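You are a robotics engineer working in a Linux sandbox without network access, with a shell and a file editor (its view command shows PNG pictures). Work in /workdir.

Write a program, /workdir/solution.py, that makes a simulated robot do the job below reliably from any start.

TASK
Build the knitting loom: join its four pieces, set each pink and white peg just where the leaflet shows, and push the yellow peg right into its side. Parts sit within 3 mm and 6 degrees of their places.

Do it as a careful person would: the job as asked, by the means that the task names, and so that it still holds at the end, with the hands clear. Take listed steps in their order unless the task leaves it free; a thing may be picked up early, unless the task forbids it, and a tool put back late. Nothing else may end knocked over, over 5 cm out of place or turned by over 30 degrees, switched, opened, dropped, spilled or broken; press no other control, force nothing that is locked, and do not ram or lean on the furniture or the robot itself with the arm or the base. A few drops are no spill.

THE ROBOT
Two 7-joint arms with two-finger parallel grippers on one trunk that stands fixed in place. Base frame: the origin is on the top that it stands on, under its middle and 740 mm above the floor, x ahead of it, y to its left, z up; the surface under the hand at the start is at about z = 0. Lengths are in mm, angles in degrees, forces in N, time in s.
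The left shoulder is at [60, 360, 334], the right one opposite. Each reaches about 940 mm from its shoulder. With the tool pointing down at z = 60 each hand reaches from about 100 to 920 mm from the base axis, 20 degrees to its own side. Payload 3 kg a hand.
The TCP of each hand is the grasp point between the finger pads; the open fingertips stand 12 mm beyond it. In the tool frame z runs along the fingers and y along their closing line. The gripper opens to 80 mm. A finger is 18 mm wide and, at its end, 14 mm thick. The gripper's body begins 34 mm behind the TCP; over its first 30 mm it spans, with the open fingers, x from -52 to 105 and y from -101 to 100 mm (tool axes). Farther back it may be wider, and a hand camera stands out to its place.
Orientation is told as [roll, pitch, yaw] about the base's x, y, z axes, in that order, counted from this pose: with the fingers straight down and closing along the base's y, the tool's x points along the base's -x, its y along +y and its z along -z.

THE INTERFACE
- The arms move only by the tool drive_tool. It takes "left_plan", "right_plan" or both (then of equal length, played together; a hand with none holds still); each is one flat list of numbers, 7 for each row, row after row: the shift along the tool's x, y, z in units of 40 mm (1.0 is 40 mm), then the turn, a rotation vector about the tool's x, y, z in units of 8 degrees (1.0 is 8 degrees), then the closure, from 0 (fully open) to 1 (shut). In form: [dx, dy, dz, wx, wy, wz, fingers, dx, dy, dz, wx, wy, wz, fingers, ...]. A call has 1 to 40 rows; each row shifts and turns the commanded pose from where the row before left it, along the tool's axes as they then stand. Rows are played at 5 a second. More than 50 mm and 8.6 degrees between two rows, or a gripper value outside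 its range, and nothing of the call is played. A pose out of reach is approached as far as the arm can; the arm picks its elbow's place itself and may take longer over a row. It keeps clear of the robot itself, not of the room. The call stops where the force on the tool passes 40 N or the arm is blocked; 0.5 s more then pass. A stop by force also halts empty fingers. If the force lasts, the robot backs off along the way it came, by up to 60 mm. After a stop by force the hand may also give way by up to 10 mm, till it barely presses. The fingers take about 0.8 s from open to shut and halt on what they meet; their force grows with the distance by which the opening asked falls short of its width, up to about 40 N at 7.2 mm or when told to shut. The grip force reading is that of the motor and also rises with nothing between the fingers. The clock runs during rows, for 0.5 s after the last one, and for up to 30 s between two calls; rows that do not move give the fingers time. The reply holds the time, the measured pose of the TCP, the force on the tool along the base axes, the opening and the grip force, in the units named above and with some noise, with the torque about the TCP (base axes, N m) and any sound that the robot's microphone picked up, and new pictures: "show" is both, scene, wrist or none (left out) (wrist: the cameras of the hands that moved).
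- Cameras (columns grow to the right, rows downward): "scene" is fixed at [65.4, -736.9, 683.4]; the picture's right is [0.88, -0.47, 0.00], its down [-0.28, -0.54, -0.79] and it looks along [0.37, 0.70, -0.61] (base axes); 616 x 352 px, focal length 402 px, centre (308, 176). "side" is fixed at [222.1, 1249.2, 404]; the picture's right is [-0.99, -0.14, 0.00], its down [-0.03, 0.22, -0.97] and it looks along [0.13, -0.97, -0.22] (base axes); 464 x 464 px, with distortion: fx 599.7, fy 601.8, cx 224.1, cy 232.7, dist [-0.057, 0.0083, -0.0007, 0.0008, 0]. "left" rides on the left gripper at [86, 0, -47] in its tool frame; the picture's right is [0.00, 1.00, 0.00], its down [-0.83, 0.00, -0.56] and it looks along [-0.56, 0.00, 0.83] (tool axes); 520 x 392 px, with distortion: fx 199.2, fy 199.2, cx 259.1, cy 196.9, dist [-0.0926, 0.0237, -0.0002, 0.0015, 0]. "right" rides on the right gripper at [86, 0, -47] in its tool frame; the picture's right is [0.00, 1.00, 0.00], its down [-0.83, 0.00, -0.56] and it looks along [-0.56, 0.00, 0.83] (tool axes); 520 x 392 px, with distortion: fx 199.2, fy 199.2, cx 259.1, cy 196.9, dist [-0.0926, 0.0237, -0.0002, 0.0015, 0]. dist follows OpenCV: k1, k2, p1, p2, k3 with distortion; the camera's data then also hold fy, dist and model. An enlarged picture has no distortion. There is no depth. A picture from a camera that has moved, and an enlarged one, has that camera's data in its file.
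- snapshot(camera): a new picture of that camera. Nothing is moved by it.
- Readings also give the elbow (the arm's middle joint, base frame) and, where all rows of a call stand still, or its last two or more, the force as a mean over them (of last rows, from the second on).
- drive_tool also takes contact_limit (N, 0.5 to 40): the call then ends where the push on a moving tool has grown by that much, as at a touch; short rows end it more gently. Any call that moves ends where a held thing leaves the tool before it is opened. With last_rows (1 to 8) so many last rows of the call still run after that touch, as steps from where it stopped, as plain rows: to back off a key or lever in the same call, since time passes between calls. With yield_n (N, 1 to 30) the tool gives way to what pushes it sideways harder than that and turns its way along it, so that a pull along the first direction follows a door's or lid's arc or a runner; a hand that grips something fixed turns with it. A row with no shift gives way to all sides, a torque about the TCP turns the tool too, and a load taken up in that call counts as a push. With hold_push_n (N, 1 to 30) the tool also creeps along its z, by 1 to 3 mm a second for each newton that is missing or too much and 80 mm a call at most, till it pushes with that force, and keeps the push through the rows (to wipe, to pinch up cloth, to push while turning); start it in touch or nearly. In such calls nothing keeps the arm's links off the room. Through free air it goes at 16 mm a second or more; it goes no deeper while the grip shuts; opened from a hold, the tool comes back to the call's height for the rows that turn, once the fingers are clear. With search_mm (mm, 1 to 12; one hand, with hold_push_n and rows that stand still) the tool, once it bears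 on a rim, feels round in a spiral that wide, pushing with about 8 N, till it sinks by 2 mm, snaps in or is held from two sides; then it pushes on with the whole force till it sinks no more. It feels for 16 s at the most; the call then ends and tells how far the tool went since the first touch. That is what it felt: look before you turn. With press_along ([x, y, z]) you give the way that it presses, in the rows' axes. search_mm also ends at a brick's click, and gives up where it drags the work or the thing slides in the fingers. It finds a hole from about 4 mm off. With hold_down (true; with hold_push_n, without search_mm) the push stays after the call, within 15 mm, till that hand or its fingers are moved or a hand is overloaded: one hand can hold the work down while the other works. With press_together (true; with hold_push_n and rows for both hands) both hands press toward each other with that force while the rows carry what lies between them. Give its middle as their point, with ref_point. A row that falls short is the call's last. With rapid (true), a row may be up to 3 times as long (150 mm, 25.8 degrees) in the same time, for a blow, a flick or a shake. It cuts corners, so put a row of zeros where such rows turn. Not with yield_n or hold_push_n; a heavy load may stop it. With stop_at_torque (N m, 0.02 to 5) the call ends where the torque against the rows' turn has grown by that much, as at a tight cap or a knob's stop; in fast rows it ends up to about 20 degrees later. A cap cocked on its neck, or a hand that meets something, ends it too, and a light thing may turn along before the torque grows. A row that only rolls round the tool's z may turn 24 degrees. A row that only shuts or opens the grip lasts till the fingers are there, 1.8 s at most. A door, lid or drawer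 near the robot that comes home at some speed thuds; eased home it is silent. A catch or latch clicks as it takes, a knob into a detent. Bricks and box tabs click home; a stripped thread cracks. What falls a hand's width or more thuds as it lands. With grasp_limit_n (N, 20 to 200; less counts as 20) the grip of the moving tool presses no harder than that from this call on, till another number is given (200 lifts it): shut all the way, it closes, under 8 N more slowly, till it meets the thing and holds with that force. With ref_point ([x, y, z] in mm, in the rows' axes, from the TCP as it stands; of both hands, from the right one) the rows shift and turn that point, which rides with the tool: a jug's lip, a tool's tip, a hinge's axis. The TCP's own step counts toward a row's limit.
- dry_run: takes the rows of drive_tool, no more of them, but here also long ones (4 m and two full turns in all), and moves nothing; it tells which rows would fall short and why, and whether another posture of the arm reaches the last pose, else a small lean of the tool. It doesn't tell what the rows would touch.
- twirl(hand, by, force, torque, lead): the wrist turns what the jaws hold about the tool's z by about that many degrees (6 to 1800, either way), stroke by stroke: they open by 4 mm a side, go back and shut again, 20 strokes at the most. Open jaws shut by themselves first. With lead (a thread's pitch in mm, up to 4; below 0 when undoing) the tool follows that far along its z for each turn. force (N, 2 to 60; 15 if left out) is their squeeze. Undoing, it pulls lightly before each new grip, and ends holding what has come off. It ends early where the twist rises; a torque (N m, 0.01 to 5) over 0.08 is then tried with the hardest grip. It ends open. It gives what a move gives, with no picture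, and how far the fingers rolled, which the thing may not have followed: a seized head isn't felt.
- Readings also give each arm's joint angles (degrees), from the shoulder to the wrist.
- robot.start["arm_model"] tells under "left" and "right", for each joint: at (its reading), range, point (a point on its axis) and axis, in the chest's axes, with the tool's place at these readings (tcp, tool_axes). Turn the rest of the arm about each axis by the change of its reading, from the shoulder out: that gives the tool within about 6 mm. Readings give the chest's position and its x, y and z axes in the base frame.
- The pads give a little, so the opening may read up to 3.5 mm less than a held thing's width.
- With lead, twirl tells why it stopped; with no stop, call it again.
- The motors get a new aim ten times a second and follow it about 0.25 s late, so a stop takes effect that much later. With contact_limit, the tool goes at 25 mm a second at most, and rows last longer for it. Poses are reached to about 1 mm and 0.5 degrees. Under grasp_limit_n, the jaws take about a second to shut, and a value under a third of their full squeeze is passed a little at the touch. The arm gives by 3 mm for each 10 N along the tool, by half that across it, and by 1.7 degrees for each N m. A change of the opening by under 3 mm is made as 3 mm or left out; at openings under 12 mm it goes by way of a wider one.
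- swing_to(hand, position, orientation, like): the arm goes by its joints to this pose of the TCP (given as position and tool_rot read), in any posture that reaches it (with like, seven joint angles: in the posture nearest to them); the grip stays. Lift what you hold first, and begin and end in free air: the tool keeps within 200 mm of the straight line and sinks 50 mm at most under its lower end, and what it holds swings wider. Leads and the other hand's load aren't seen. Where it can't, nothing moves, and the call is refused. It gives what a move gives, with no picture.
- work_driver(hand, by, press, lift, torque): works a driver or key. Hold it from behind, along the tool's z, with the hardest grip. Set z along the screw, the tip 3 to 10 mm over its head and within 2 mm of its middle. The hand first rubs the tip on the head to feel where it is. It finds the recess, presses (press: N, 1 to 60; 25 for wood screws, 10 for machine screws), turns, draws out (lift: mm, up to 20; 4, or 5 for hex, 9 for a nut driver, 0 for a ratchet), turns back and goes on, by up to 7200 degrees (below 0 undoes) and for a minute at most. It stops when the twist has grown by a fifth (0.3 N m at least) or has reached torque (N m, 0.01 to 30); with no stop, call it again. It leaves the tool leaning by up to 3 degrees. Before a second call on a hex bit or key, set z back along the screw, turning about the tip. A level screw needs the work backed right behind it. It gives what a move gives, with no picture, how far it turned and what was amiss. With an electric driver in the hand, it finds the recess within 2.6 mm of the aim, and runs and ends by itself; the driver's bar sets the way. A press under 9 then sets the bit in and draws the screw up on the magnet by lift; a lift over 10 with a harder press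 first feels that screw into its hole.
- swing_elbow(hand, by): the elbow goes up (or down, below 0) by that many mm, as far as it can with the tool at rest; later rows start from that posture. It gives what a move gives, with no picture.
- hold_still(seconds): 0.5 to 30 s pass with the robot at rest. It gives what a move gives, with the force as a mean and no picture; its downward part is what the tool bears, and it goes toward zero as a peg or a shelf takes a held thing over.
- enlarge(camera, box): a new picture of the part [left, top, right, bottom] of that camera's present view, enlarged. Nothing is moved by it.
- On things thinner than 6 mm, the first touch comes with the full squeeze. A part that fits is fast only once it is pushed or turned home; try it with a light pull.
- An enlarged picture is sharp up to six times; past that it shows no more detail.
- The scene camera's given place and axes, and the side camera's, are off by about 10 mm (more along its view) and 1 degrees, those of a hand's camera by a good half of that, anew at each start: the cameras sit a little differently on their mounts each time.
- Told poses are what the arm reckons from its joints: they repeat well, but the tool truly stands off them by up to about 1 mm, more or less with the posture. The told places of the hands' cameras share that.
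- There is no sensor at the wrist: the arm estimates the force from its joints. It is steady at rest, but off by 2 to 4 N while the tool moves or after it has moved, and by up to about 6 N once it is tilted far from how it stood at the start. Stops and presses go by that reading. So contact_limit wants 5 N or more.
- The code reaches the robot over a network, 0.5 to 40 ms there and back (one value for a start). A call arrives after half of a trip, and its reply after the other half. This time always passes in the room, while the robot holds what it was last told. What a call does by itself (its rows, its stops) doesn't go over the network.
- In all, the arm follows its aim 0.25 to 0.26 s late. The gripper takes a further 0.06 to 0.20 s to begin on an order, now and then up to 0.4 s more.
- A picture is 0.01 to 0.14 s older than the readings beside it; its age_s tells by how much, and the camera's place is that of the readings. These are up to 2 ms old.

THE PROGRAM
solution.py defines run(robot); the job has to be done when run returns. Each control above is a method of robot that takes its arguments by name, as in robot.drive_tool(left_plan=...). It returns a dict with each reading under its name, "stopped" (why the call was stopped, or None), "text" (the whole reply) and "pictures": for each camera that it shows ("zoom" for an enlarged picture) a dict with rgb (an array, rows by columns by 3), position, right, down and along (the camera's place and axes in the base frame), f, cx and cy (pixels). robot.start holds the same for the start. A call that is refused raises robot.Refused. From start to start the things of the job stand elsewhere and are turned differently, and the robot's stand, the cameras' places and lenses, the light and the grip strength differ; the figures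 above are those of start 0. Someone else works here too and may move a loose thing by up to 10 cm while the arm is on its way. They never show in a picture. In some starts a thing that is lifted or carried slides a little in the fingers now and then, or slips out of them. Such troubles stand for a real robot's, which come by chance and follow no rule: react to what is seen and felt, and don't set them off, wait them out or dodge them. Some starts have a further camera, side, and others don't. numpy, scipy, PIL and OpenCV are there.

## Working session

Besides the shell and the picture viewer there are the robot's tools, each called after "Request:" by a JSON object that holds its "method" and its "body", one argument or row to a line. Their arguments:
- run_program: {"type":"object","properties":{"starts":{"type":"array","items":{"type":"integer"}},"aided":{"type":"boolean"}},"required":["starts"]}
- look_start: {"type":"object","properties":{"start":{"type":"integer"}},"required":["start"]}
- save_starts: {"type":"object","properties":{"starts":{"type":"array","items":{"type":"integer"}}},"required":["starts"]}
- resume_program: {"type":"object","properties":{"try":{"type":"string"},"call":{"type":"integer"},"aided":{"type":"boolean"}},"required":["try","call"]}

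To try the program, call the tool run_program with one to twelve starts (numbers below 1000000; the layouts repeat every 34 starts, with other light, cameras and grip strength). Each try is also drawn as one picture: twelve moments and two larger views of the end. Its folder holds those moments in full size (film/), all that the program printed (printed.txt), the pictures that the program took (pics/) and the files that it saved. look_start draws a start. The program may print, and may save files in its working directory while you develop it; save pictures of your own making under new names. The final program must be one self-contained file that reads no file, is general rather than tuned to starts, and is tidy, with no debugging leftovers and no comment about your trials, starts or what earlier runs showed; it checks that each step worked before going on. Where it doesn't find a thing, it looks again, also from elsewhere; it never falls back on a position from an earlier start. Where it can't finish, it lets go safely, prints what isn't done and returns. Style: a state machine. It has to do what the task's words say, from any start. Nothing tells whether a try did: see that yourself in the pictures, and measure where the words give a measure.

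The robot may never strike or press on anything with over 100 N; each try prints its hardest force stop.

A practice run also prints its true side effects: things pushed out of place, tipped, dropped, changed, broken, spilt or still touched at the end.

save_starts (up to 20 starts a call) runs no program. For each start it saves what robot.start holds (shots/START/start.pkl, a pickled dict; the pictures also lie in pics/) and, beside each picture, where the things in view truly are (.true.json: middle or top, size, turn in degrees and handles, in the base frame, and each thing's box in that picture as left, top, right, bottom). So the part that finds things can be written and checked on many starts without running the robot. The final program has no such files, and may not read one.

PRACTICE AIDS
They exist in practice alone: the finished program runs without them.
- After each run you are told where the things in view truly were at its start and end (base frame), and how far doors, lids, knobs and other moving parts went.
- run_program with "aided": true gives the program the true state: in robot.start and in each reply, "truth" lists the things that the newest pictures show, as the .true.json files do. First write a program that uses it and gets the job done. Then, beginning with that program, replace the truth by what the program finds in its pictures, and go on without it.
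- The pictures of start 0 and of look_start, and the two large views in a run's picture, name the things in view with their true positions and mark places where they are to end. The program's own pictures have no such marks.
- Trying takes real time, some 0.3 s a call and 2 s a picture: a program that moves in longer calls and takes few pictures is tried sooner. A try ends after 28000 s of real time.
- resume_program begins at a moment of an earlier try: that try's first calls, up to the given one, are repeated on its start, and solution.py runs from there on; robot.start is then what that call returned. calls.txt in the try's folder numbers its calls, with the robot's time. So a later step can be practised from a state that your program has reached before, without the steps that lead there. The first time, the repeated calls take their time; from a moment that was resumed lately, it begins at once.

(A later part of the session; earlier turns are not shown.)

```bash
cd /workdir && cat src/70_job.py
```

```text
# ---------------------------------------------------------------- the job

class State(Enum):
    SURVEY = auto()
    CHOOSE = auto()
    FIND_SIDE_HOLE = auto()
    PLAN_SITE = auto()
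    FETCH = auto()
    CARRY = auto()
    AIM = auto()
    LAY = auto()
    ENTER = auto()
    SEAT = auto()
    RELEASE = auto()
    CHECK = auto()
    INSPECT = auto()
    RECOVER = auto()
    PARK = auto()
    END = auto()


SURVEY_BEARINGS = {"right": (-80, -45, -10, 25, 60), "left": (-45, -10, 25, 60)}
MOST_SETBACKS = 6
MOST_TASKS = 60
EASY = 6.0
TOUCH = 10.0
HOVER = 2.5
BITE = 8.5
SEARCH = ((0, 0), (0, 0), (0.9, 0), (-0.9, 0), (0, 0.9), (0, -0.9), (1.8, 0), (-1.8, 0))
FAIR, FAIR_IN_SHADE = 0.55, 0.3
IN_HAND = (1.5, 0.7, 0.7, 0.7, 1.5, 0.7)
SLIPPED = (5, 1, 5, 1.5, 10, 1.5)


class Job:
    """The state machine.  Each state has a method of its name, which returns the next state or raises Trouble."""

    def __init__(self, robot):
        self.rig = Rig(robot)
        self.things = []
        self.clutter = None
        self.loom = Loom()
        self.side_hole_sought = False
        self.task = None
        self.gripped = None
        self.held = None
        self.misses = 0
        self.surveys = 0
        self.tasks_begun = 0
        self.most_seated = 0
        self.setbacks = 0
        self.failures = Counter()

    def run(self):
        state = State.SURVEY
        while state is not State.END:
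            try:
                state = getattr(self, state.name.lower())()
            except Trouble as trouble:
                print(f"{state.name}: {trouble}")
                self.setbacks += 1
                state = State.RECOVER if self.setbacks < MOST_SETBACKS + 3 else State.END
        missing = [seat for seat in KINDS if seat not in self.loom.parts]
        print("Not done: " + ", ".join(missing) if missing else "The loom is built.")

    # -------- finding out

    def survey(self):
        """Maps the table with both cameras and works out how far the loom has got."""
        views = self.sweep((0, 12, -12)[self.surveys % 3])
        plan = Plan(views, WORK_AREA)
        if self.clutter is None:
            calibrate_on_fingers(views)
            calibrate_on_things(views, find_flats(plan))
        things = find_flats(plan, self.things)
        for colour in ("pink", "white", "yellow"):
            things += find_pegs(plan, colour, things)
        things += ([cradle_under(peg) for peg in of_kind(things, PEG, "yellow") if on_cradle(peg)]
                   or of_kind(self.things, CRADLE, "wood"))
        self.recognise(things)
        self.things, self.clutter = things, Clutter(views, things)
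        self.surveys += 1
        unseen = [kind for kind, count in STOCK.items() if len(of_kind(things, *kind)) < count]
        return State.SURVEY if unseen and self.surveys % 3 else State.CHOOSE

    def sweep(self, shift):
        """Pictures of the whole table, taken at bearings that are shifted by so much."""
        self.clear_away(*self.rig.arms)
        views = []
        for arm in self.rig.arms:
            arm.grip(OPEN)
            for bearing in SURVEY_BEARINGS[arm.name]:
                arm.perch(bearing + shift)
                views += arm.tiles()
            arm.perch(arm.PARKING)
        return views

    def recognise(self, things):
        """Carries what is known about the purple bar and the loom over to newly found things."""
        before, now = (of_kind(found, BAR, "purple") for found in (self.things, things))
        if before and now and before[0].pose[:3, 0] @ now[0].pose[:3, 0] < 0:
            now[0].pose = now[0].pose @ frame(yaw=180)
        stayed = before and now and np.abs(before[0].bounds - now[0].bounds).max() < 20
        loom = Loom.recognised(things, now[0]) if now else Loom()
        self.loom = loom if len(loom.parts) > 1 or (stayed and self.loom.parts) else Loom()
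        self.side_hole_sought &= bool(stayed or self.loom.parts)

    def find_side_hole(self):
        """Looks at a long side of the purple bar, and turns the bar's frame if the hole is on the other."""
        bar = self.some(self.things, BAR, "purple")[0]
        room = self.planner.room()
        choices = []
        for turn in (frame(), frame(yaw=180)):
            hole = bar.pose @ turn @ SIDE_HOLE
            choices += [(cost + 60 * bool(arm.parked), arm, tool, turn)
                        for cost, arm, tool in vantages(room, self.rig.arms, hole[:3, 3], heading(hole[:3, 2]))[:4]]
        for _, arm, tool, turn in sorted(choices, key=lambda choice: choice[0]):
            if self.can_travel(arm, tool):
                self.travel(arm, tool)
                view = arm.look(bar.bounds)
                self.refit(bar, view, 6)
                if side_hole_contrast(view, bar.pose @ turn) < 0.08:
                    turn = turn @ frame(yaw=180)
                bar.pose = bar.pose @ turn
                if turn[0, 0] < 0:
                    self.loom = Loom()
                break
        self.side_hole_sought = True
        return State.CHOOSE

    # -------- deciding

    @property
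    def planner(self):
        return Planner(self.rig.arms, self.clutter, self.things)

    @staticmethod
    def some(things, shape, colour):
        found = of_kind(things, shape, colour)
        if not found:
            raise Trouble(f"no {Thing(shape, colour, frame()).name} is to be seen")
        return found

    def plan_site(self):
        self.loom.site = self.planner.choose_site()
        if self.loom.site is None:
            raise Trouble("there is no room for the loom")
        return State.CHOOSE

    def choose(self):
        """Picks the next task in the leaflet's order."""
        self.task = None
        open_seats = [[seat for seat in step if seat not in self.loom.parts] for step in STEPS]
        seats = next((seats for seats in open_seats if seats), None)
        if seats is None:
            return State.INSPECT
        if self.tasks_begun >= MOST_TASKS:
            return State.PARK
        if not self.side_hole_sought:
            return State.FIND_SIDE_HOLE
        if self.loom.site is None:
            return State.PLAN_SITE
        self.task = next(filter(self.can_do, self.options(seats)), None)
        if self.task is None:
            raise Trouble(f"found no way to set the {seats[0]}")
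        self.tasks_begun += 1
        return State.FETCH

    def options(self, seats):
        """Tasks, the best first, that clear the site, or else bring a thing to one of these seats or nearer to it."""
        planner, model = self.planner, Loom.finished(self.loom.site)
        loose = [thing for thing in self.things
                 if thing.shape in (BAR, BEND, PEG) and thing not in self.loom.parts.values()]
        due = self.some(loose, *KINDS[seats[0]])
        berths = [self.loom.berth(seat) for seat in seats]
        for thing, berth in itertools.product(due, berths):
            if self.loom.engaged(berth, thing):
                yield from self.best(planner.tasks([thing], [berth]))
        for thing in loose:
            if seats[0] in PIECES and due != [thing] and in_the_way(thing, model):
                own = [model.berth(seat) for seat in self.loom.open_seats(thing)]
                yield from self.best(planner.detours(thing, own, model))
        direct = self.best(planner.tasks(due, berths))
        easy = [task for task in direct if self.reluctance(task) < EASY]
        yield from easy
        yield from self.best(direct[len(easy):] + [task for thing in due for task in planner.detours(thing, berths, model)])

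    def best(self, tasks):
        """The most promising tasks; few of them take a thing with the same arm and grasp."""
        kept, alike = [], Counter()
        for task in sorted(tasks, key=self.reluctance):
            alike[task.thing, task.arm, task.grasp] += 1
            kept += [task] * (alike[task.thing, task.arm, task.grasp] <= 3)
        return kept[:36]

    def reluctance(self, task):
        """A task's cost, with what speaks against it now; pegs in the racks can wait, as they are in no danger."""
        racked = task.thing.shape is PEG and task.thing.pose[2, 3] > 8
        return (task.cost + racked + 3 * (not task.berth.seat) + 0.5 * bool(task.arm.parked)
                + 2.5 * self.failures[task.arm, task.grasp, task.berth.seat])

    def can_do(self, task):
        """Whether there is a clear way to the thing and on to its berth, and the arm can follow it."""
        arm, held = task.arm, inv(task.grasp.pose)
        there = self.planner.room().route(arm, arm.pose, task.over_pick, task.grasp.opening)
        onward = there and self.planner.room([task.thing]).route(arm, task.pick, task.over_berth(held),
                                                                 task.grasp.opening, (task.thing.shape, held))
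        if not onward:
            return False
        self.make_room(arm, task.pick, task.berth.pose)
        if arm.can_follow([*there, task.pick, *onward, task.berth.pose @ task.grasp.pose]):
            return True
        if arm.parked:
            return False
        self.clear_away(arm)
        return self.can_do(task)

    # -------- moving a thing

    def fetch(self):
        """Goes to the thing, finds it anew from above and from close by, and grips it."""
        task, arm = self.task, self.task.arm
        arm.grip(task.grasp.opening)
        self.travel(arm, task.over_pick)
        task.thing.pose = task.origin
        task.origin = self.refit(task.thing, arm.look(task.thing.bounds), 6)
        arm.move(arm.drift @ raised(task.pick, 45))
        arm.move(arm.drift @ task.pick, step=10, contact_limit=TOUCH)
        task.origin = self.refit(task.thing, arm.look(task.thing.bounds), 3, least=FAIR_IN_SHADE)
        if apart(arm.pose, arm.drift @ task.pick) > 0.7:
            arm.move(arm.drift @ task.pick, step=3)
        arm.grip(0)
        self.held = inv(arm.pose) @ arm.drift @ task.pick @ inv(task.grasp.pose)
        self.held = self.gripped = shifted(self.held, [0, -(self.held @ task.grasp.pose)[1, 3], 0])
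        self.check_grip()
        return State.SEAT if self.loom.engaged(task.berth, task.thing) else State.CARRY

    def carry(self):
        task = self.task
        self.travel(task.arm, task.over_berth(self.held), task.thing)
        self.misses = 0
        return State.AIM

    def aim(self):
        """Finds the thing in the hand and its berth in one wide picture."""
        task, arm = self.task, self.task.arm
        self.check_grip()
        view = arm.look(np.vstack([carry(arm.pose @ self.held, task.thing.shape.bounds)]
                                  + [host.bounds for host in task.berth.hosts]))
        if not self.locate_load(view, SLIPPED, 9, FAIR_IN_SHADE):
            raise Trouble(f"the {task.thing.name} is not seen in the hand")
        if not task.berth.hosts:
            return State.LAY
        self.locate_loom(view, task.berth.hosts)
        return State.ENTER

    def lay(self):
        """Lowers the thing onto the table until it is there or is felt to touch."""
        task, arm = self.task, self.task.arm
        arm.move(self.tool_for(raised(task.berth.pose, 6)), step=10, contact_limit=TOUCH)
        arm.try_move(self.tool_for(raised(task.berth.pose, -0.3)), step=1.5, contact_limit=TOUCH)
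        return State.RELEASE

    def enter(self):
        """Lines the thing up with its berth and feels it in by a few mm; after a miss it aims beside the place."""
        task, arm, berth = self.task, self.task.arm, self.task.berth
        over = task.over_berth(self.held)
        arm.move(self.tool_for(berth.pose @ frame(z=berth.depth + 9)),
                 self.tool_for(berth.pose @ frame(z=berth.depth + HOVER + 1)), step=10, contact_limit=TOUCH)
        self.push(self.line_up(frame(*SEARCH[self.misses], berth.depth + HOVER)) - berth.depth + BITE)
        height = self.measure()[2, 3]
        if height < berth.depth - BITE / 2:
            return State.SEAT
        arm.move(shifted(arm.pose, (berth.depth + 9 - height) * berth.pose[:3, 2]), arm.drift @ over, step=5)
        self.misses += 1
        if self.misses == len(SEARCH):
            raise Trouble(f"the {task.thing.name} did not go in")
        return State.AIM

    def seat(self):
        """Pushes the thing home; a bend is first turned about its joint, so that its open end will take the bar."""
        task = self.task
        for _ in range(4):
            error = self.measure()
            if task.berth.seat not in BENDS or abs(yaw_of(error)) < 0.2:
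                break
            joint = task.thing.pose @ frame(*task.berth.mouths[0])
            self.nudge(joint @ frame(yaw=-yaw_of(error)) @ inv(joint) @ task.thing.pose)
        for _ in range(3):
            self.push(error[2, 3] + (2.5 if task.berth.seat == YELLOW else 1.2))
            error = self.measure()
            if error[2, 3] < 1.5:
                return State.RELEASE
        raise Trouble(f"the {task.thing.name} did not go home")

    def release(self):
        """Opens the fingers and rises; a thing that clings to a pad is first freed by rocking the hand."""
        task, arm = self.task, self.task.arm
        play = (task.grasp.opening - arm.width) / 2
        held, self.held, level = self.held, None, arm.pose
        for rock in (8, -8, 12, -12):
            arm.grip(task.grasp.opening)
            view = arm.look(carry(arm.pose @ held, task.thing.shape.bounds))
            task.thing.pose = view.tool @ held
            fit = fit_shape(task.thing.shape, [task.thing.colour], task.thing.pose, [view], (2, 5, 2, 2, 2, 2), play + 1,
                            neighbours(task.thing, self.loom.parts.values()), view.tool)
            if abs(view.tool[:3, 1] @ (carry(fit.pose, task.thing.shape.middle) - task.thing.place)) < play - 2:
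                break
            arm.try_move(level @ frame(pitch=rock), level, contact_limit=2 * TOUCH)
        arm.move(raised(level, 72), step=20)
        return State.CHECK

    def check(self):
        """Looks whether the thing is where it should be; one that is only nearly seated will be gripped again."""
        task, berth = self.task, self.task.berth
        view = task.arm.look(np.vstack([task.thing.bounds] + [host.bounds for host in berth.hosts]))
        if berth.hosts:
            self.locate_loom(view, berth.hosts)
        self.refit(task.thing, view, 6, berth)
        if berth.hosts and not self.loom.engaged(berth, task.thing):
            raise Trouble(f"the {task.thing.name} is not in its seat")
        if berth.seat and (not berth.hosts or self.loom.misfit(berth.seat, task.thing) < SEATED):
            self.loom.take(berth.seat, task.thing)
            self.loom.settle()
        if len(self.loom.parts) > self.most_seated:
            self.most_seated, self.setbacks = len(self.loom.parts), 0
        self.side_hole_sought &= berth.seat != "purple bar"
        return State.CHOOSE

    # -------- ending

    def inspect(self):
        """Looks at the finished loom from all round until each part has been seen in its seat."""
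        doubts = {seat: [] for seat in KINDS}
        for turn in (-55, 125, -145, 35):
            view = doubts and self.view_from(raised(self.loom.site, 20)[:3, 3], yaw_of(self.loom.site) + turn,
                                             np.vstack([thing.bounds for thing in self.loom.parts.values()]))
            if view:
                self.locate_loom(view)
                for seat in list(doubts):
                    self.examine(seat, view, doubts)
        if any(not poses for poses in doubts.values()):
            raise Trouble(f"not seen in their seats: {', '.join(doubts)}")
        for seat in set(doubts) - set(PIECES):
            self.loom.parts.pop(seat).pose = doubts[seat][0]
        return State.CHOOSE if len(self.loom.parts) < len(KINDS) else State.PARK

    def examine(self, seat, view, doubts):
        """Lifts the doubt about a part that is seen in its seat, or notes where else it is seen."""
        thing = self.loom.parts[seat]
        fit = self.fit_resting(thing, view, 4, self.loom.berth(seat))
        if fit.quality > FAIR and self.loom.misfit(seat, replace(thing, pose=fit.pose)) < SEATED:
            del doubts[seat]
        elif fit.quality > FAIR:
            doubts[seat].append(fit.pose)

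    def recover(self):
        """Puts down what a hand still holds, and starts afresh from new pictures."""
        task, self.task = self.task, None
        if task:
            self.failures[task.arm, task.grasp, task.berth.seat] += 1
            self.put_back(task)
        return State.SURVEY if self.setbacks < MOST_SETBACKS else State.PARK

    def put_back(self, task):
        """Takes the held thing back to where it came from, unless it is in its berth by now, and lets go."""
        arm, thing, berth = task.arm, task.thing, task.berth
        if self.held is not None and arm.width > 5:
            thing.pose = inv(arm.drift) @ arm.pose @ self.held
            if not self.loom.engaged(berth, thing):
                if berth.hosts and apart(thing.pose, berth.pose) < 30:
                    arm.try_move(shifted(arm.pose, 20 * berth.pose[:3, 2]), step=5)
                goal = task.pick @ inv(self.held @ task.grasp.pose)
                way = self.planner.room([thing]).route(arm, arm.pose, raised(goal, 30), arm.width,
                                                       (thing.shape, self.held))
                if not way or arm.try_move(*way):
                    goal = raised(arm.pose, -carry(arm.pose @ self.held, thing.shape.bounds)[:, 2].min())
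                arm.try_move(goal, step=4, contact_limit=TOUCH)
        self.held = None
        arm.grip(task.grasp.opening)
        arm.try_move(raised(arm.pose, 72), step=20)

    def park(self):
        self.clear_away(*self.rig.arms)
        return State.END

    # -------- what the states share: moving

    def travel(self, arm, goal, load=None):
        self.make_room(arm, goal)
        way = self.planner.room([load] if load else []).route(arm, arm.pose, goal, arm.width,
                                                              load and (load.shape, self.held))
        if not way:
            raise Trouble(f"the {arm.name} hand has no clear way")
        arm.move(*way)

    def can_travel(self, arm, goal):
        self.make_room(arm, goal)
        way = self.planner.room().route(arm, arm.pose, goal, arm.width)
        return bool(way) and arm.can_follow(way)

    def make_room(self, arm, *goals):
        """Parks the other arm, farther round if this one has to work near its shoulder."""
        other = arm.other
        self.clear_away(other)
        if other.parked == other.PARKING and any(apart(goal, frame(*other.base)) < 280 for goal in goals):
            other.perch(other.FAR_PARKING)

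    def clear_away(self, *arms):
        """Takes arms up, in from the wall and out to their own sides."""
        arms = [arm for arm in arms if not arm.parked]
        for arm in arms:
            bearing, _, z, *turns = arm.stance(arm.pose)
            high = arm.pose_at([bearing, 400, 380, *turns])
            way = self.clutter and self.planner.room().route(arm, arm.pose, high, arm.width)
            arm.try_move(*(way or [raised(arm.pose, max(0, 380 - z)), high]))
        for arm in arms[::-1]:
            arm.perch(arm.PARKING)

    def tool_for(self, pose):
        """The tool's pose that brings the held thing to this pose."""
        return self.task.arm.drift @ pose @ inv(self.held)

    def nudge(self, pose):
        """Moves the held thing toward a pose; a small step is cut short, as sticking joints tend to overshoot it."""
        arm = self.task.arm
        step = untwist(inv(arm.pose) @ self.tool_for(pose))
        arm.move(arm.pose @ twist(step - np.clip(0.4 * step, -0.4, 0.4)), step=3)

    def push(self, distance):
        """Moves the held thing along its berth, gently, and stops at a touch."""
        arm = self.task.arm
        arm.try_move(shifted(arm.pose, -distance * self.task.berth.pose[:3, 2]), step=1.5, contact_limit=TOUCH)
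        self.check_grip()

    def line_up(self, target):
        """Steers the held thing to a pose in its berth's frame; gives the height that it has then."""
        berth = self.task.berth
        for tries_left in range(4, -1, -1):
            pose = self.measure()
            miss = carry(pose, berth.mouths) - carry(target, berth.mouths)
            near = np.abs(miss[:, :2]).max() < (0.5 if self.task.thing.shape is PEG else 0.3)
            if not tries_left or (near and np.abs(miss[:, 2]).max() < 1.2):
                return pose[2, 3]
            self.nudge(berth.pose @ target)

    def check_grip(self):
        least, most = (8, 15) if self.task.thing.shape is PEG else (26, 35)
        if not least < self.task.arm.width < most:
            raise Trouble(f"the {self.task.thing.name} is not in the grip")

    # -------- what the states share: seeing

    def view_from(self, point, bearing, bounds):
        """A picture of a point and what is round it from about this bearing; None if no hand can get there."""
        choices = vantages(self.planner.room(), self.rig.arms, point, bearing)
        for _, arm, tool in sorted(choices, key=lambda choice: choice[0] + 30 * bool(choice[1].parked))[:6]:
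            if self.can_travel(arm, tool):
                self.travel(arm, tool)
                return arm.look(bounds)
        return None

    def fit_resting(self, thing, view, reach, berth=None):
        """Fits a thing that rests on the table or in a rack, or a peg that sits in a berth."""
        guess, slack, axes = thing.pose, ON_TABLE, np.eye(4)
        if thing.shape is not PEG:
            guess = levelled(thing.pose)
        elif berth and berth.hosts:
            guess, slack, axes = berth.pose, (1, 1, 4, 1, 1, 0.1), berth.pose
        elif thing.upright:
            slack = (*ON_TABLE[:5], 0.1)
        others = [other for other in neighbours(thing, self.things) if other.shape is not CRADLE]
        return fit_shape(thing.shape, [thing.colour], guess, [view], slack, reach, others, axes)

    def refit(self, thing, view, reach, berth=None, least=FAIR):
        """Finds a thing that is not held where it should be, give or take `reach`."""
        fit = self.fit_resting(thing, view, reach, berth)
        if fit.quality < least:
            raise Trouble(f"the {thing.name} is not where it was")
        thing.pose = fit.pose if thing.shape is PEG else levelled(fit.pose)
        return thing.pose

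    def locate_loom(self, view, hosts=()):
        """Finds the loom as a whole, and then some of its pieces one by one."""
        self.loom.square_up()
        if not self.locate(self.loom.pieces, view, 8):
            raise Trouble("the loom is not where it was")
        for host in hosts:
            self.locate([host], view, 2)

    def locate(self, pieces, view, reach):
        """Finds some of the loom's pieces, as one body; tells whether they were seen."""
        group = Group([replace(piece, pose=levelled(piece.pose)) for piece in pieces])
        others = [thing for thing in self.things if thing not in pieces
                  and any(neighbours(piece, [thing]) for piece in pieces)]
        slack = (reach / 2, reach / 2, 0.7, 0.4, 0.4, reach / 2)
        fit = fit_shape(group, {piece.colour for piece in pieces}, np.eye(4), [view], slack, reach, others)
        if fit.quality > 0.4:
            for piece, level in zip(pieces, group.things):
                piece.pose = fit.pose @ level.pose
            self.loom.settle()
        return fit.quality > 0.4

    def locate_load(self, view, slack, reach, least):
        """Finds the held thing in the fingers; tells whether it was seen.

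        Its pose at gripping stays the guess for later pictures, unless it has clearly slipped.
        """
        thing = self.task.thing
        thing.pose = view.tool @ self.held
        fit = fit_shape(thing.shape, [thing.colour], view.tool @ self.gripped, [view], slack, reach,
                        neighbours(thing, self.loom.parts.values()), view.tool)
        if fit.quality > least:
            thing.pose, self.held = fit.pose, inv(view.tool) @ fit.pose
        if np.abs(carry(self.held, thing.shape.bounds) - carry(self.gripped, thing.shape.bounds)).max() > 2.5:
            self.gripped = self.held
        return fit.quality > least

    def close_look(self):
        task, arm = self.task, self.task.arm
        eye = carry(arm.pose, MOUNT[:3, 3])
        mouth = min(carry(task.berth.pose @ frame(z=task.berth.depth), task.berth.mouths),
                    key=lambda mouth: norm(mouth - eye))
        load = carry(arm.pose @ self.held, PEG.bounds) if task.thing.shape is PEG else cube(mouth + [0, 0, 12], 12)
        return arm.look(np.vstack([cube(mouth, 24), load]))

    def measure(self):
        """Takes a close picture and gives the held thing's pose in its berth's frame."""
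        view = self.close_look()
        if not self.locate_load(view, IN_HAND, 2, FAIR):
            self.locate_load(view, SLIPPED, 7, FAIR)
        self.locate(self.task.berth.hosts, view, 2.5)
        return inv(self.task.berth.pose) @ self.task.thing.pose


def run(robot):
    Job(robot).run()
```

```bash
cd /workdir && cat src/00_head.py src/10_shapes.py src/20_vision.py
```

```text
"""Builds the knitting loom with two arms.  Lengths are in mm, angles in degrees, forces in N.

The hand cameras map the table and are calibrated on the fingers and the pieces.  A state machine then
lays the purple bar on a free spot, lowers the two bends and the teal bar onto their dovetails, sets the
pink and the white pegs and pushes the yellow peg in.  Every step is aimed and checked by camera.
"""
import itertools
import math
from collections import Counter
from dataclasses import dataclass, field, replace
from enum import Enum, auto
from functools import cached_property

import cv2
import numpy as np
from numpy.linalg import inv
from scipy.optimize import least_squares
from scipy.spatial import cKDTree
from scipy.spatial.transform import Rotation


# ---------------------------------------------------------------- poses (4 x 4 matrices)

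def frame(x=0.0, y=0.0, z=0.0, yaw=0.0, pitch=0.0, roll=0.0):
    cy, sy, cp, sp, cr, sr = (f(math.radians(a)) for a in (yaw, pitch, roll) for f in (math.cos, math.sin))
    return np.array([[cy * cp, cy * sp * sr - sy * cr, cy * sp * cr + sy * sr, x],
                     [sy * cp, sy * sp * sr + cy * cr, sy * sp * cr - cy * sr, y],
                     [-sp, cp * sr, cp * cr, z],
                     [0.0, 0.0, 0.0, 1.0]])


FINGERS_DOWN = frame(pitch=180)


def tool_frame(x, y, z, yaw, lean=0.0):
    """A tool pose; a positive lean about the closing line raises the camera's side."""
    return frame(x, y, z, yaw, lean) @ FINGERS_DOWN


def twist(six):
    """The pose made of a shift and a rotation vector."""
    pose = np.eye(4)
    pose[:3, :3] = cv2.Rodrigues(np.radians(np.asarray(six[3:], float)))[0]
    pose[:3, 3] = six[:3]
    return pose


def untwist(pose):
    return np.r_[pose[:3, 3], Rotation.from_matrix(pose[:3, :3]).as_rotvec(degrees=True)]


def carry(pose, points):
    return np.asarray(points, float) @ pose[:3, :3].T + pose[:3, 3]


def shifted(pose, by):
    moved = pose.copy()
    moved[:3, 3] += by
    return moved


def raised(pose, by):
    return shifted(pose, (0, 0, by))


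def heading(vector):
    return math.degrees(math.atan2(vector[1], vector[0]))


def yaw_of(pose):
    return heading(pose[:2, 0])


def wrap(angle):
    return (angle + 180) % 360 - 180


def norm(vector):
    return float(np.linalg.norm(vector))


def angle_between(a, b):
    return math.degrees(math.atan2(norm(np.cross(a, b)), np.dot(a, b)))


def apart(a, b):
    """The horizontal distance between two poses."""
    return norm(a[:2, 3] - b[:2, 3])


def levelled(pose, z=0.0):
    return frame(pose[0, 3], pose[1, 3], z, yaw_of(pose))


def cube(middle, half):
    return box_corners([(-half, half)] * 3) + middle


def box_corners(box):
    return np.array(list(itertools.product(*box)), float)


def box_distance(points, boxes):
    """Signed distances (points by boxes) to boxes given as ((x0, x1), (y0, y1), (z0, z1))."""
    boxes = np.asarray(boxes, float)
    beyond = np.abs(points[:, None] - boxes.mean(2)) - (boxes[:, :, 1] - boxes[:, :, 0]) / 2
    return np.sqrt((np.maximum(beyond, 0) ** 2).sum(2)) + np.minimum(beyond.max(2), 0)


def ramp(value, zero, one):
    return np.clip((value - zero) / (one - zero), 0, 1)
# ---------------------------------------------------------------- the parts

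HEIGHT = 22.0
BEVEL = 0.6
PEG_LENGTH = 52.5
PEG_TIP = 14.0


@dataclass
class Contour:
    """Points on the edges that a camera sees, in the shape's own frame."""
    points: np.ndarray
    tangents: np.ndarray
    outward: np.ndarray
    kinds: np.ndarray

    SKYLINE, CREASE, HOLE = range(3)

    def select(self, keep):
        return Contour(self.points[keep], self.tangents[keep], self.outward[keep], self.kinds[keep])


class Prism:
    """A flat part: an anticlockwise outline drawn up from z = 0, with chamfered holes."""
    CELL = 0.25
    REACH = 91

    def __init__(self, outline, holes=(), height=HEIGHT, all_drilled=True):
        self.outline = np.array(outline, float)
        self.holes = np.array(holes if all_drilled else (), float).reshape(-1, 2)
        self.peg_seats = [frame(x, y, height - PEG_TIP) for x, y in holes]
        self.height = height
        self.box = (*zip(self.outline.min(0), self.outline.max(0)), (0, height))
        self.middle = np.mean(self.box, 1)
        self.bounds = np.vstack([np.c_[self.outline, np.full(len(self.outline), z)] for z in (0, height)])
        self.rim, self.along = self._walk_round()
        self.mask = np.zeros((int(2 * self.REACH / self.CELL),) * 2, np.uint8)
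        cv2.fillPoly(self.mask, [np.int32(np.round((self.outline + self.REACH) / self.CELL))], 1)
        self.mask = cv2.erode(self.mask, np.ones((3, 3)))
        grid = np.mgrid[-self.REACH:self.REACH:7, -self.REACH:self.REACH:7].reshape(2, -1).T
        self.face = grid[self.covers(grid)].astype(float)
        plan = np.vstack([self.face, self.rim[::2]])
        self.balls = np.vstack([np.c_[plan, np.full(len(plan), height), np.zeros(len(plan))],
                                np.c_[self.rim[::2], np.tile([height / 2, 0], (len(self.rim[::2]), 1))]])

    def _walk_round(self):
        points, tangents = [], []
        for a, b in zip(self.outline, np.roll(self.outline, -1, 0)):
            length = norm(b - a)
            steps = [length / 2] if length < 4 else np.linspace(1.2, length - 1.2, round(length / 2.2))
            points += [a + (b - a) * s / length for s in steps]
            tangents += [(b - a) / length] * len(steps)
        return np.array(points), np.array(tangents)

    def covers(self, points):
        cells = np.clip(np.round((points[..., :2] + self.REACH) / self.CELL).astype(int), 0, len(self.mask) - 1)
        return self.mask[cells[..., 1], cells[..., 0]] > 0

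    def hides(self, points, eye):
        """Which points lie behind this part as seen from the eye."""
        sight = eye - points
        to_top = np.clip((self.height - points[:, 2:]) / np.maximum(sight[:, 2:], 1e-6), 0, 1)
        share = to_top * [0.03, 0.08, 0.16, 0.3, 0.45, 0.6, 0.8, 1]
        crossings = points[:, None] + share[..., None] * sight[:, None]
        return (self.covers(crossings) & (share > 0.004)).any(1)

    def contour(self, eye):
        count = len(self.rim)
        tangents = np.c_[self.along, np.zeros(count)]
        outward = np.cross(tangents, [0, 0, 1])
        top, foot = (np.c_[self.rim, np.full(count, z)] for z in (self.height, BEVEL))
        facing = ((eye - top) * outward).sum(1) / np.linalg.norm(eye - top, axis=1)
        wall = facing > 0.06
        top[wall, 2] -= BEVEL / 3
        sharp = wall | (facing < 0.005)
        seen = wall & ~self.hides(foot, eye)
        points = [top[sharp], foot[seen]]
        directions = [tangents[sharp], tangents[seen]]
        kinds = [np.where(wall[sharp], Contour.CREASE, Contour.SKYLINE), np.full(seen.sum(), Contour.SKYLINE)]
        for hole in self.holes:
            bore = bore_contour(np.r_[hole, self.height], eye)
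            points.append(bore.points)
            directions.append(bore.tangents)
            kinds.append(bore.kinds)
        directions = np.vstack(directions)
        return Contour(np.vstack(points), directions, np.cross(directions, [0, 0, 1]), np.concatenate(kinds))


def bore_contour(mouth, eye, count=20):
    """The lower edge of the chamfer of an upright hole, as far as the rim leaves it in sight."""
    turn = np.arange(count) * 2 * np.pi / count
    radial = np.c_[np.cos(turn), np.sin(turn), np.zeros(count)]
    points = mouth + 4.1 * radial - [0, 0, 1]
    sight = eye - points
    seen = (sight * radial).sum(1) < 1.05 * sight[:, 2]
    return Contour(points, np.cross(radial, [0, 0, 1]), -radial, np.full(count, Contour.HOLE)).select(seen)


class Turned:
    """A round part along z, tip at the origin, made of convex sections given as (z, radius) lists."""

    def __init__(self, sections):
        turn = np.arange(48) * 2 * np.pi / 48
        self.sections = [np.vstack([np.c_[r * np.cos(turn), r * np.sin(turn), np.full(48, z)] for z, r in section])
                         for section in sections]
        self.profile = np.array([ring for section in sections for ring in section], float)
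        widest, length = self.profile[:, 1].max(), self.profile[:, 0].max()
        self.box = ((-widest, widest), (-widest, widest), (0, length))
        self.middle = np.mean(self.box, 1)
        self.bounds = np.vstack(self.sections)[::4]
        self.balls = np.array([[0, 0, z, r] for z, r in
                               [(4, 4.5), (9, 4.5), (16, 6.3), (23, 6.3), (30, 6.3), (37, 6.3), (length - 6.5, 7.8)]])

    def radius(self, z):
        return np.interp(z, self.profile[:, 0] + np.arange(len(self.profile)) * 1e-6, self.profile[:, 1], 0, 0)

    def hides(self, points, eye):
        sight = eye - points
        share = np.clip(-(points[:, :2] * sight[:, :2]).sum(1) / ((sight[:, :2] ** 2).sum(1) + 1e-9), 0, 1)
        length = np.linalg.norm(sight, axis=1, keepdims=True)
        near = points[:, None] + (share[:, None] + np.linspace(-12, 12, 9) / length)[..., None] * sight[:, None]
        radius = self.radius(near[..., 2])
        return ((radius > 0) & (np.hypot(near[..., 0], near[..., 1]) < radius + 0.6)).any(1) & (share > 0)

    def contour(self, eye):
        ahead = (self.middle - eye) / norm(self.middle - eye)
        across = np.cross(ahead, [0.01, 0.007, 1])
        across /= norm(across)
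        axes = np.c_[across, np.cross(ahead, across)]

        def flatten(points):
            return np.float32(1000 * ((points - eye) @ axes) / ((points - eye) @ ahead)[:, None])

        hulls = [section[cv2.convexHull(flatten(section), returnPoints=False)[:, 0]] for section in self.sections]
        outlines = [flatten(hull) for hull in hulls]
        points, tangents, outward = [], [], []
        for index, hull in enumerate(hulls):
            loop = np.vstack([hull, hull[:1]])
            run = np.r_[0, np.cumsum(np.linalg.norm(np.diff(loop, axis=0) @ axes, axis=1))]
            marks = np.arange(0.3, run[-1], 0.8)
            here = np.column_stack([np.interp(marks, run, loop[:, k]) for k in range(3)])
            along = np.diff(loop, axis=0)[np.searchsorted(run, marks, side="right") - 1]
            along /= np.linalg.norm(along, axis=1, keepdims=True)
            out = np.cross(along, ahead)
            out *= np.sign((out * (here - hull.mean(0))).sum(1))[:, None]
            free = np.all([outside(flatten(here), other) > 2 for k, other in enumerate(outlines) if k != index], axis=0)
            points.append(here[free])
            tangents.append(along[free])
            outward.append(out[free])
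        points = np.vstack(points)
        return Contour(points, np.vstack(tangents), np.vstack(outward), np.full(len(points), Contour.SKYLINE))


def outside(points, hull):
    """How far points lie outside a convex polygon that runs anticlockwise."""
    normals = (np.roll(hull, -1, 0) - hull)[:, ::-1] * [1, -1]
    normals = normals / (np.linalg.norm(normals, axis=1, keepdims=True) + 1e-9)
    return (points @ normals.T - (hull * normals).sum(1)).max(1)


def arc(radius, first, last, count, x=0.0):
    return [(x + radius * math.cos(a), radius * math.sin(a)) for a in np.radians(np.linspace(first, last, count))]


def bar_outline():
    end = [(56.9, -15), (56.9, -4.95), (66.9, -7.9), (66.9, 7.9), (56.9, 4.95), (56.9, 15)]
    return end + [(-x, -y) for x, y in end]


def bend_outline():
    def socket(y):
        return [(0.2, y + 5.35), (10.3, y + 8.4), (10.3, y - 8.4), (0.2, y - 5.35)]
    return arc(64.9, -89.82, 89.82, 61) + socket(50) + arc(35.1, 89.67, -89.67, 37) + socket(-50)


def rectangle(length, width):
    return [(length / 2, -width / 2), (length / 2, width / 2), (-length / 2, width / 2), (-length / 2, -width / 2)]


BAR = Prism(bar_outline(), [(-38, 0), (0, 0), (38, 0)])
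BEND = Prism(bend_outline(), arc(50, -67.5, 67.5, 4))
RACK = Prism(rectangle(169.6, 79.5), list(itertools.product((-66, -22, 22, 66), (-22, 22))), 24.0, all_drilled=False)
CRADLE = Prism(rectangle(46, 46), height=16.0)
PEG = Turned([[(0, 3.1), (0.9, 4), (PEG_TIP, 4)],
              [(PEG_TIP, 6), (44, 6)],
              [(44, 6), (47, 7.3), (50, 6.9), (PEG_LENGTH, 3.9)]])
SIDE_HOLE = frame(19, -15, 11, yaw=-90, pitch=90)


@dataclass(eq=False)
class Thing:
    shape: object
    colour: str
    pose: np.ndarray

    @property
    def place(self):
        return carry(self.pose, self.shape.middle)

    @property
    def bounds(self):
        return carry(self.pose, self.shape.bounds)

    @property
    def upright(self):
        return self.pose[2, 2] > 0.9

    @property
    def name(self):
        return f"{self.colour} {'peg' if self.shape is PEG else 'bend' if self.shape is BEND else 'bar'}"

    def balls(self):
        """Balls (x, y, z, radius) that stand for the thing in checks for clearance."""
        return np.c_[carry(self.pose, self.shape.balls[:, :3]), self.shape.balls[:, 3]]


def hidden(points, eye, things):
    """Which points lie behind one of the things."""
    behind = np.zeros(len(points), bool)
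    for thing in things:
        back = inv(thing.pose)
        behind[~behind] = thing.shape.hides(carry(back, points[~behind]), carry(back, eye))
    return behind


class Group:
    """Things taken as one rigid shape, whose frame is the base's."""

    def __init__(self, things):
        self.things = things
        self.balls = np.vstack([thing.balls() for thing in things])
        self.middle = self.balls[:, :3].mean(0)

    def contour(self, eye):
        parts = []
        for thing in self.things:
            own = thing.shape.contour(carry(inv(thing.pose), eye))
            others = [other for other in self.things if other is not thing]
            own = own.select(~hidden(carry(thing.pose, own.points), eye, others))
            turn = thing.pose[:3, :3].T
            parts.append((carry(thing.pose, own.points), own.tangents @ turn, own.outward @ turn, own.kinds))
        return Contour(*map(np.concatenate, zip(*parts)))
# ---------------------------------------------------------------- the hand and its camera

MOUNT = frame(85.8, 0, -47.1, yaw=90, roll=-34.23)
OPEN = 80.0
BODY_BOXES = [((-18, 18), (-101, 101), (-48, -34)),
              ((-24, 24), (-104, 104), (-100, -46)),
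              ((-53, -28), (-14, 14), (-77, -45)),
              ((72, 100), (-14, 14), (-70, -47)),
              ((86, 110), (-14, 14), (-84, -58)),
              ((24, 80), (-8, 8), (-106, -66)),
              ((-48, 48), (-82, 82), (-150, -100))]


def finger_boxes(width):
    """Boxes in the tool's frame: for each finger its tip, its slanting middle and its root."""
    boxes = []
    for inner, outer, thick, heights in ((0, 14.5, 9, (-7, 12)), (7, 20, 10, (-14, -7)), (10, 26, 10.5, (-34, -14))):
        boxes += [((-thick, thick), sorted((side * (width / 2 + inner), side * (width / 2 + outer))), heights)
                  for side in (-1, 1)]
    return boxes


def hand_boxes(width):
    return finger_boxes(width) + BODY_BOXES


# Each colour is a product of tests on a pixel's tints (see View.tints), counted from the table's.
COLOURS = {
    "teal": lambda r, b, light: (ramp(-r, 0.1, 0.3), ramp(b + 0.25 * r, 0.1, 0)),
    "purple": lambda r, b, light: (ramp(b, 0.04, 0.16), ramp(r, 0.08, 0.24), ramp(b - 0.45 * r, -0.08, 0)),
    "pink": lambda r, b, light: (ramp(r, 0.28, 0.55), ramp(b - 0.3 * r, -0.42, -0.3), ramp(b - 0.45 * r, 0, -0.08)),
    "yellow": lambda r, b, light: (ramp(-b - 1.5 * r, 0.05, 0.3), ramp(-b, 0.4, 0.7), ramp(r, 0.05, 0.15)),
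    "wood": lambda r, b, light: (ramp(r - b - 0.2 * np.clip(light, -0.8, 0), 0.4, 0.53), ramp(-b, 0.14, 0.22),
                                 ramp(-b - 1.5 * r, 0.25, 0.1)),
    "white": lambda r, b, light: (ramp(r - b + 0.4 * np.clip(light, 0, 0.3), 0.06, 0.22),
                                  ramp(r - b - 0.2 * np.clip(light, -0.8, 0), 0.53, 0.4),
                                  ramp(np.abs(r + b), 0.2, 0.12), ramp(light, -1.0, -0.7)),
    "table": lambda r, b, light: (ramp(r - b, 0.16, 0.1), ramp(np.hypot(r, b), 0.17, 0.11), ramp(light, -1.1, -0.9)),
    "black": lambda r, b, light: (ramp(light, 0.1, -0.9),),
}


class Camera:
    """What is learnt about a hand's camera: its error on the mount and how it renders the table."""

    def __init__(self):
        self.error = np.eye(4)
        self.table = np.zeros(3)


class View:
    """One enlarged, and so undistorted, picture of a hand's camera."""

    def __init__(self, picture, camera, width, robot_balls=()):
        self.camera = camera
        self.width = width
        self.robot_balls = np.reshape(robot_balls, (-1, 4))
        self.rgb = np.asarray(picture["rgb"])
        self.focal = float(picture["f"])
        self.centre = np.array([picture["cx"], picture["cy"]], float) - 0.5
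        self.size = np.array(self.rgb.shape[1::-1])
        u, _, v = np.linalg.svd(np.c_[picture["right"], picture["down"], picture["along"]])
        self.told = np.eye(4)
        self.told[:3, :3], self.told[:3, 3] = u @ v, picture["position"]
        self.tool = self.told @ inv(MOUNT)
        self.maps = {}

    @property
    def pose(self):
        return self.told @ self.camera.error

    @property
    def eye(self):
        return self.pose[:3, 3]

    @property
    def matrix(self):
        lens = np.array([[self.focal, 0, self.centre[0]], [0, self.focal, self.centre[1]], [0, 0, 1]])
        return lens @ inv(self.pose)[:3]

    def project(self, points, pose=None):
        seen = carry(inv(self.pose if pose is None else pose), points)
        return seen[..., :2] / np.maximum(seen[..., 2:], 1) * self.focal + self.centre

    def contains(self, pixels, margin=1.0):
        return ((pixels >= margin) & (pixels <= self.size - 1 - margin)).all(-1)

    def scale(self, point):
        """Pixels per mm at a point."""
        return self.focal / max(carry(inv(self.pose), point)[2], 20)

    def fill(self, mask, points, value):
        """Paints the convex outline of some points into a mask."""
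        cv2.fillConvexPoly(mask, cv2.convexHull(np.int32(np.round(self.project(points)))), value)

    def behind_robot(self, points):
        """Which points have an arm or this camera's own hand in front of them."""
        middles, radii = self.robot_balls[:, :3] - self.eye, self.robot_balls[:, 3]
        rays = points - self.eye
        lengths = np.linalg.norm(rays, axis=1, keepdims=True)
        ahead = rays @ middles.T / lengths
        run = np.clip(ahead, 0, lengths)
        arms = (middles ** 2).sum(1) - 2 * run * ahead + run ** 2 < radii ** 2
        boxes = np.array(finger_boxes(self.width) + BODY_BOXES[:2], float) + [-1.2, 1.2]
        eye = carry(inv(self.tool), self.eye)
        low, high = ((boxes[..., k] - eye) / (rays @ self.tool[:3, :3] + 1e-9)[:, None] for k in (0, 1))
        enter, leave = np.minimum(low, high).max(2), np.maximum(low, high).min(2)
        return arms.any(1) | ((enter < leave) & (enter > 0) & (enter < 1)).any(1)

    @cached_property
    def clear(self):
        """1 where the picture shows the room, 0 where the robot is in the way."""
        pixels = np.mgrid[:self.size[0]:4, :self.size[1]:4].T + 1.5
        rays = np.dstack([(pixels - self.centre) / self.focal, np.ones(pixels.shape[:2])])
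        blocked = self.behind_robot(carry(self.pose, 1000 * rays.reshape(-1, 3))).reshape(pixels.shape[:2])
        return cv2.resize(np.float32(~blocked), tuple(map(int, self.size)), interpolation=cv2.INTER_NEAREST)

    def shows(self, points):
        seen = self.contains(self.project(points), 3)
        if seen.any():
            seen[seen] = ~self.behind_robot(points[seen])
        return seen

    @cached_property
    def smooth(self):
        return cv2.GaussianBlur(np.float32(self.rgb), (0, 0), 0.8)

    @property
    def tints(self):
        """Logarithms of red over green, blue over green, and green."""
        red, green, blue = cv2.split(np.log(self.smooth + 4))
        return np.dstack([red - green, blue - green, green])

    def likeness(self, colour):
        """For each pixel, from 0 to 1, how well it matches a colour."""
        if colour not in self.maps:
            tints = cv2.split(np.float32(self.tints - self.camera.table))
            self.maps[colour] = np.float32(math.prod(COLOURS[colour](*tints)))
        return self.maps[colour]

    def sample(self, image, pixels):
        if not len(pixels):
            return np.zeros(pixels.shape[:-1] + image.shape[2:], np.float32)
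        grid = np.float32(pixels).reshape(len(pixels), -1, 2)
        values = cv2.remap(image, grid, None, cv2.INTER_LINEAR, borderMode=cv2.BORDER_REPLICATE)
        return values.reshape(pixels.shape[:-1] + image.shape[2:])

    def share(self, colour, points):
        """How much of the colour is seen at these points; None if most of them are out of sight."""
        seen = self.shows(points)
        if seen.mean() < 0.5:
            return None
        return float(self.sample(self.likeness(colour), self.project(points[seen])).mean())


# ---------------------------------------------------------------- fitting shapes to pictures

@dataclass
class Matches:
    """Edge points of a shape, the pixels where they were found, and the edges' normals in the picture."""
    view: View
    points: np.ndarray
    pixels: np.ndarray
    normals: np.ndarray
    sought: int

    def misses(self, pose, camera_pose=None):
        return ((self.view.project(carry(pose, self.points), camera_pose) - self.pixels) * self.normals).sum(1)


def peak_offsets(strength, offsets):
    """For each row the place of its highest value, between the samples, and that value."""
    rows = np.arange(len(strength))
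    best = np.clip(strength.argmax(1), 1, len(offsets) - 2)
    before, peak, after = (strength[rows, best + k] for k in (-1, 0, 1))
    nudge = np.clip((before - after) / np.minimum(2 * (before - 2 * peak + after), -1e-9), -1, 1)
    return offsets[best] + nudge * (offsets[1] - offsets[0]), np.where((peak >= before) & (peak >= after), peak, 0)


def in_sight(view, points, others):
    seen = view.shows(points)
    seen[seen] = ~hidden(points[seen], view.eye, others)
    return seen


def visible_contour(view, shape, pose, others=()):
    contour = shape.contour(carry(inv(pose), view.eye))
    return contour.select(in_sight(view, carry(pose, contour.points), others))


def match_edges(view, contour, pose, colours, reach):
    """Looks for a contour's edges within `reach` pixels: from afar by colour, close by by contrast."""
    coarse = reach > 3
    if coarse:
        contour = contour.select(contour.kinds != Contour.CREASE)
    if not len(contour.points):
        return Matches(view, contour.points, np.zeros((0, 2)), np.zeros((0, 2)), 0)
    pixels = view.project(carry(pose, contour.points))
    along, outward = (view.project(carry(pose, contour.points + 0.1 * d)) - pixels
                      for d in (contour.tangents, contour.outward))
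    normals = along[:, ::-1] * [1, -1] / (np.linalg.norm(along, axis=1, keepdims=True) + 1e-9)
    normals *= np.sign((normals * outward).sum(1))[:, None]

    step, side = (0.5, 4) if coarse else (0.25, 4)
    count = math.ceil(reach / step)
    offsets = np.arange(-count, count + 1) * step
    line = pixels[:, None] + (np.arange(-count - side, count + side + 1) * step)[:, None] * normals[:, None]
    own = sum(view.sample(view.likeness(colour), line) for colour in colours)
    rgb = view.sample(view.smooth, line)
    inner, outer = slice(0, -2 * side), slice(2 * side, None)
    change = rgb[:, inner] - rgb[:, outer]
    darker = change.mean(2) / (rgb[:, inner].mean(2) + 10)
    is_hole = (contour.kinds == Contour.HOLE)[:, None]
    if coarse:
        strength = np.where(is_hole, 1.2 * darker * own[:, inner], own[:, inner] - own[:, outer])
        found, peak = peak_offsets(strength * (1 - 0.4 * (offsets / reach) ** 2), offsets)
        good = peak > 0.22
    else:
        strength = np.linalg.norm(change, axis=2) + np.linalg.norm(change - change.mean(2, keepdims=True), axis=2)
        strength[is_hole & (darker < 0)] = 0
        found, peak = peak_offsets(strength * (1 - 0.15 * (offsets / reach) ** 2), offsets)
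        within = view.project(carry(pose, contour.points - 2 * contour.outward))
        deeper = sum(view.sample(view.likeness(colour), within) for colour in colours)
        good = (peak > 9) & (np.maximum(own[:, :side + 1].max(1), deeper) > 0.3)
    return Matches(view, contour.points[good], (pixels + found[:, None] * normals)[good], normals[good], len(good))


@dataclass
class Fit:
    pose: np.ndarray
    quality: float
    matches: list = field(default_factory=list)


def solve_pose(matches, pose, guess, pivot, slack, tolerance):
    """Gauss-Newton on the edge misses, held to the guess by `slack` (mm and degrees about the pivot).

    A seventh unknown is by how many pixels blur and shading make the shape look fatter or thinner all round.
    """
    stiffness = 1 / np.square([*slack, 0.4])
    for _ in range(4):
        normal, pull = np.diag(stiffness), -np.r_[untwist(inv(guess @ pivot) @ pose @ pivot), 0] * stiffness
        nudges = [pose @ pivot @ twist(0.05 * axis) @ inv(pivot) for axis in np.eye(6)]
        for match in matches:
            if len(match.points):
                misses = match.misses(pose)
                slopes = np.column_stack([*((match.misses(nudge) - misses) / 0.05 for nudge in nudges),
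                                          np.ones(len(misses))])
                weights = min(1, 40 / len(misses)) / (tolerance ** 2 + misses ** 2 * (1 + (misses / tolerance) ** 2 / 9))
                normal = normal + slopes.T @ (slopes * weights[:, None])
                pull = pull - slopes.T @ (misses * weights)
        pose = pose @ pivot @ twist(np.linalg.solve(normal, pull)[:6]) @ inv(pivot)
    return pose


def fit_shape(shape, colours, guess, views, slack, reach, others=(), axes=np.eye(4)):
    """Fits a shape that is within `reach` mm of the guess and perhaps behind some others.

    The slack counts along the given axes.  The quality is the share of the shape's edges that agree.
    """
    middle = carry(guess, shape.middle)
    pivot = inv(guess) @ shifted(axes, middle - axes[:3, 3])
    views = [view for view in views if view.shows(carry(guess, shape.balls[:, :3])).any()]
    pose, matches = guess, []
    if views:
        scales = np.array([view.scale(middle) for view in views])
        spans = [reach] * (2 if reach > 9 else 1)
        while spans[-1] * scales.max() > 5:
            spans.append(spans[-1] * 0.6)
        for reaches in [np.maximum(span * scales, 3.5) for span in spans] + [[2.5] * len(views), [1.8] * len(views)]:
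            matches = [match_edges(view, visible_contour(view, shape, pose, others), pose, colours, pixels)
                       for view, pixels in zip(views, reaches)]
            pose = solve_pose(matches, pose, guess, pivot, np.asarray(slack, float), max(0.35, max(reaches) / 6))
    agreeing = sum((np.abs(match.misses(pose)) < 0.9).sum() for match in matches)
    return Fit(pose, agreeing / max(sum(match.sought for match in matches), 25), matches)
```

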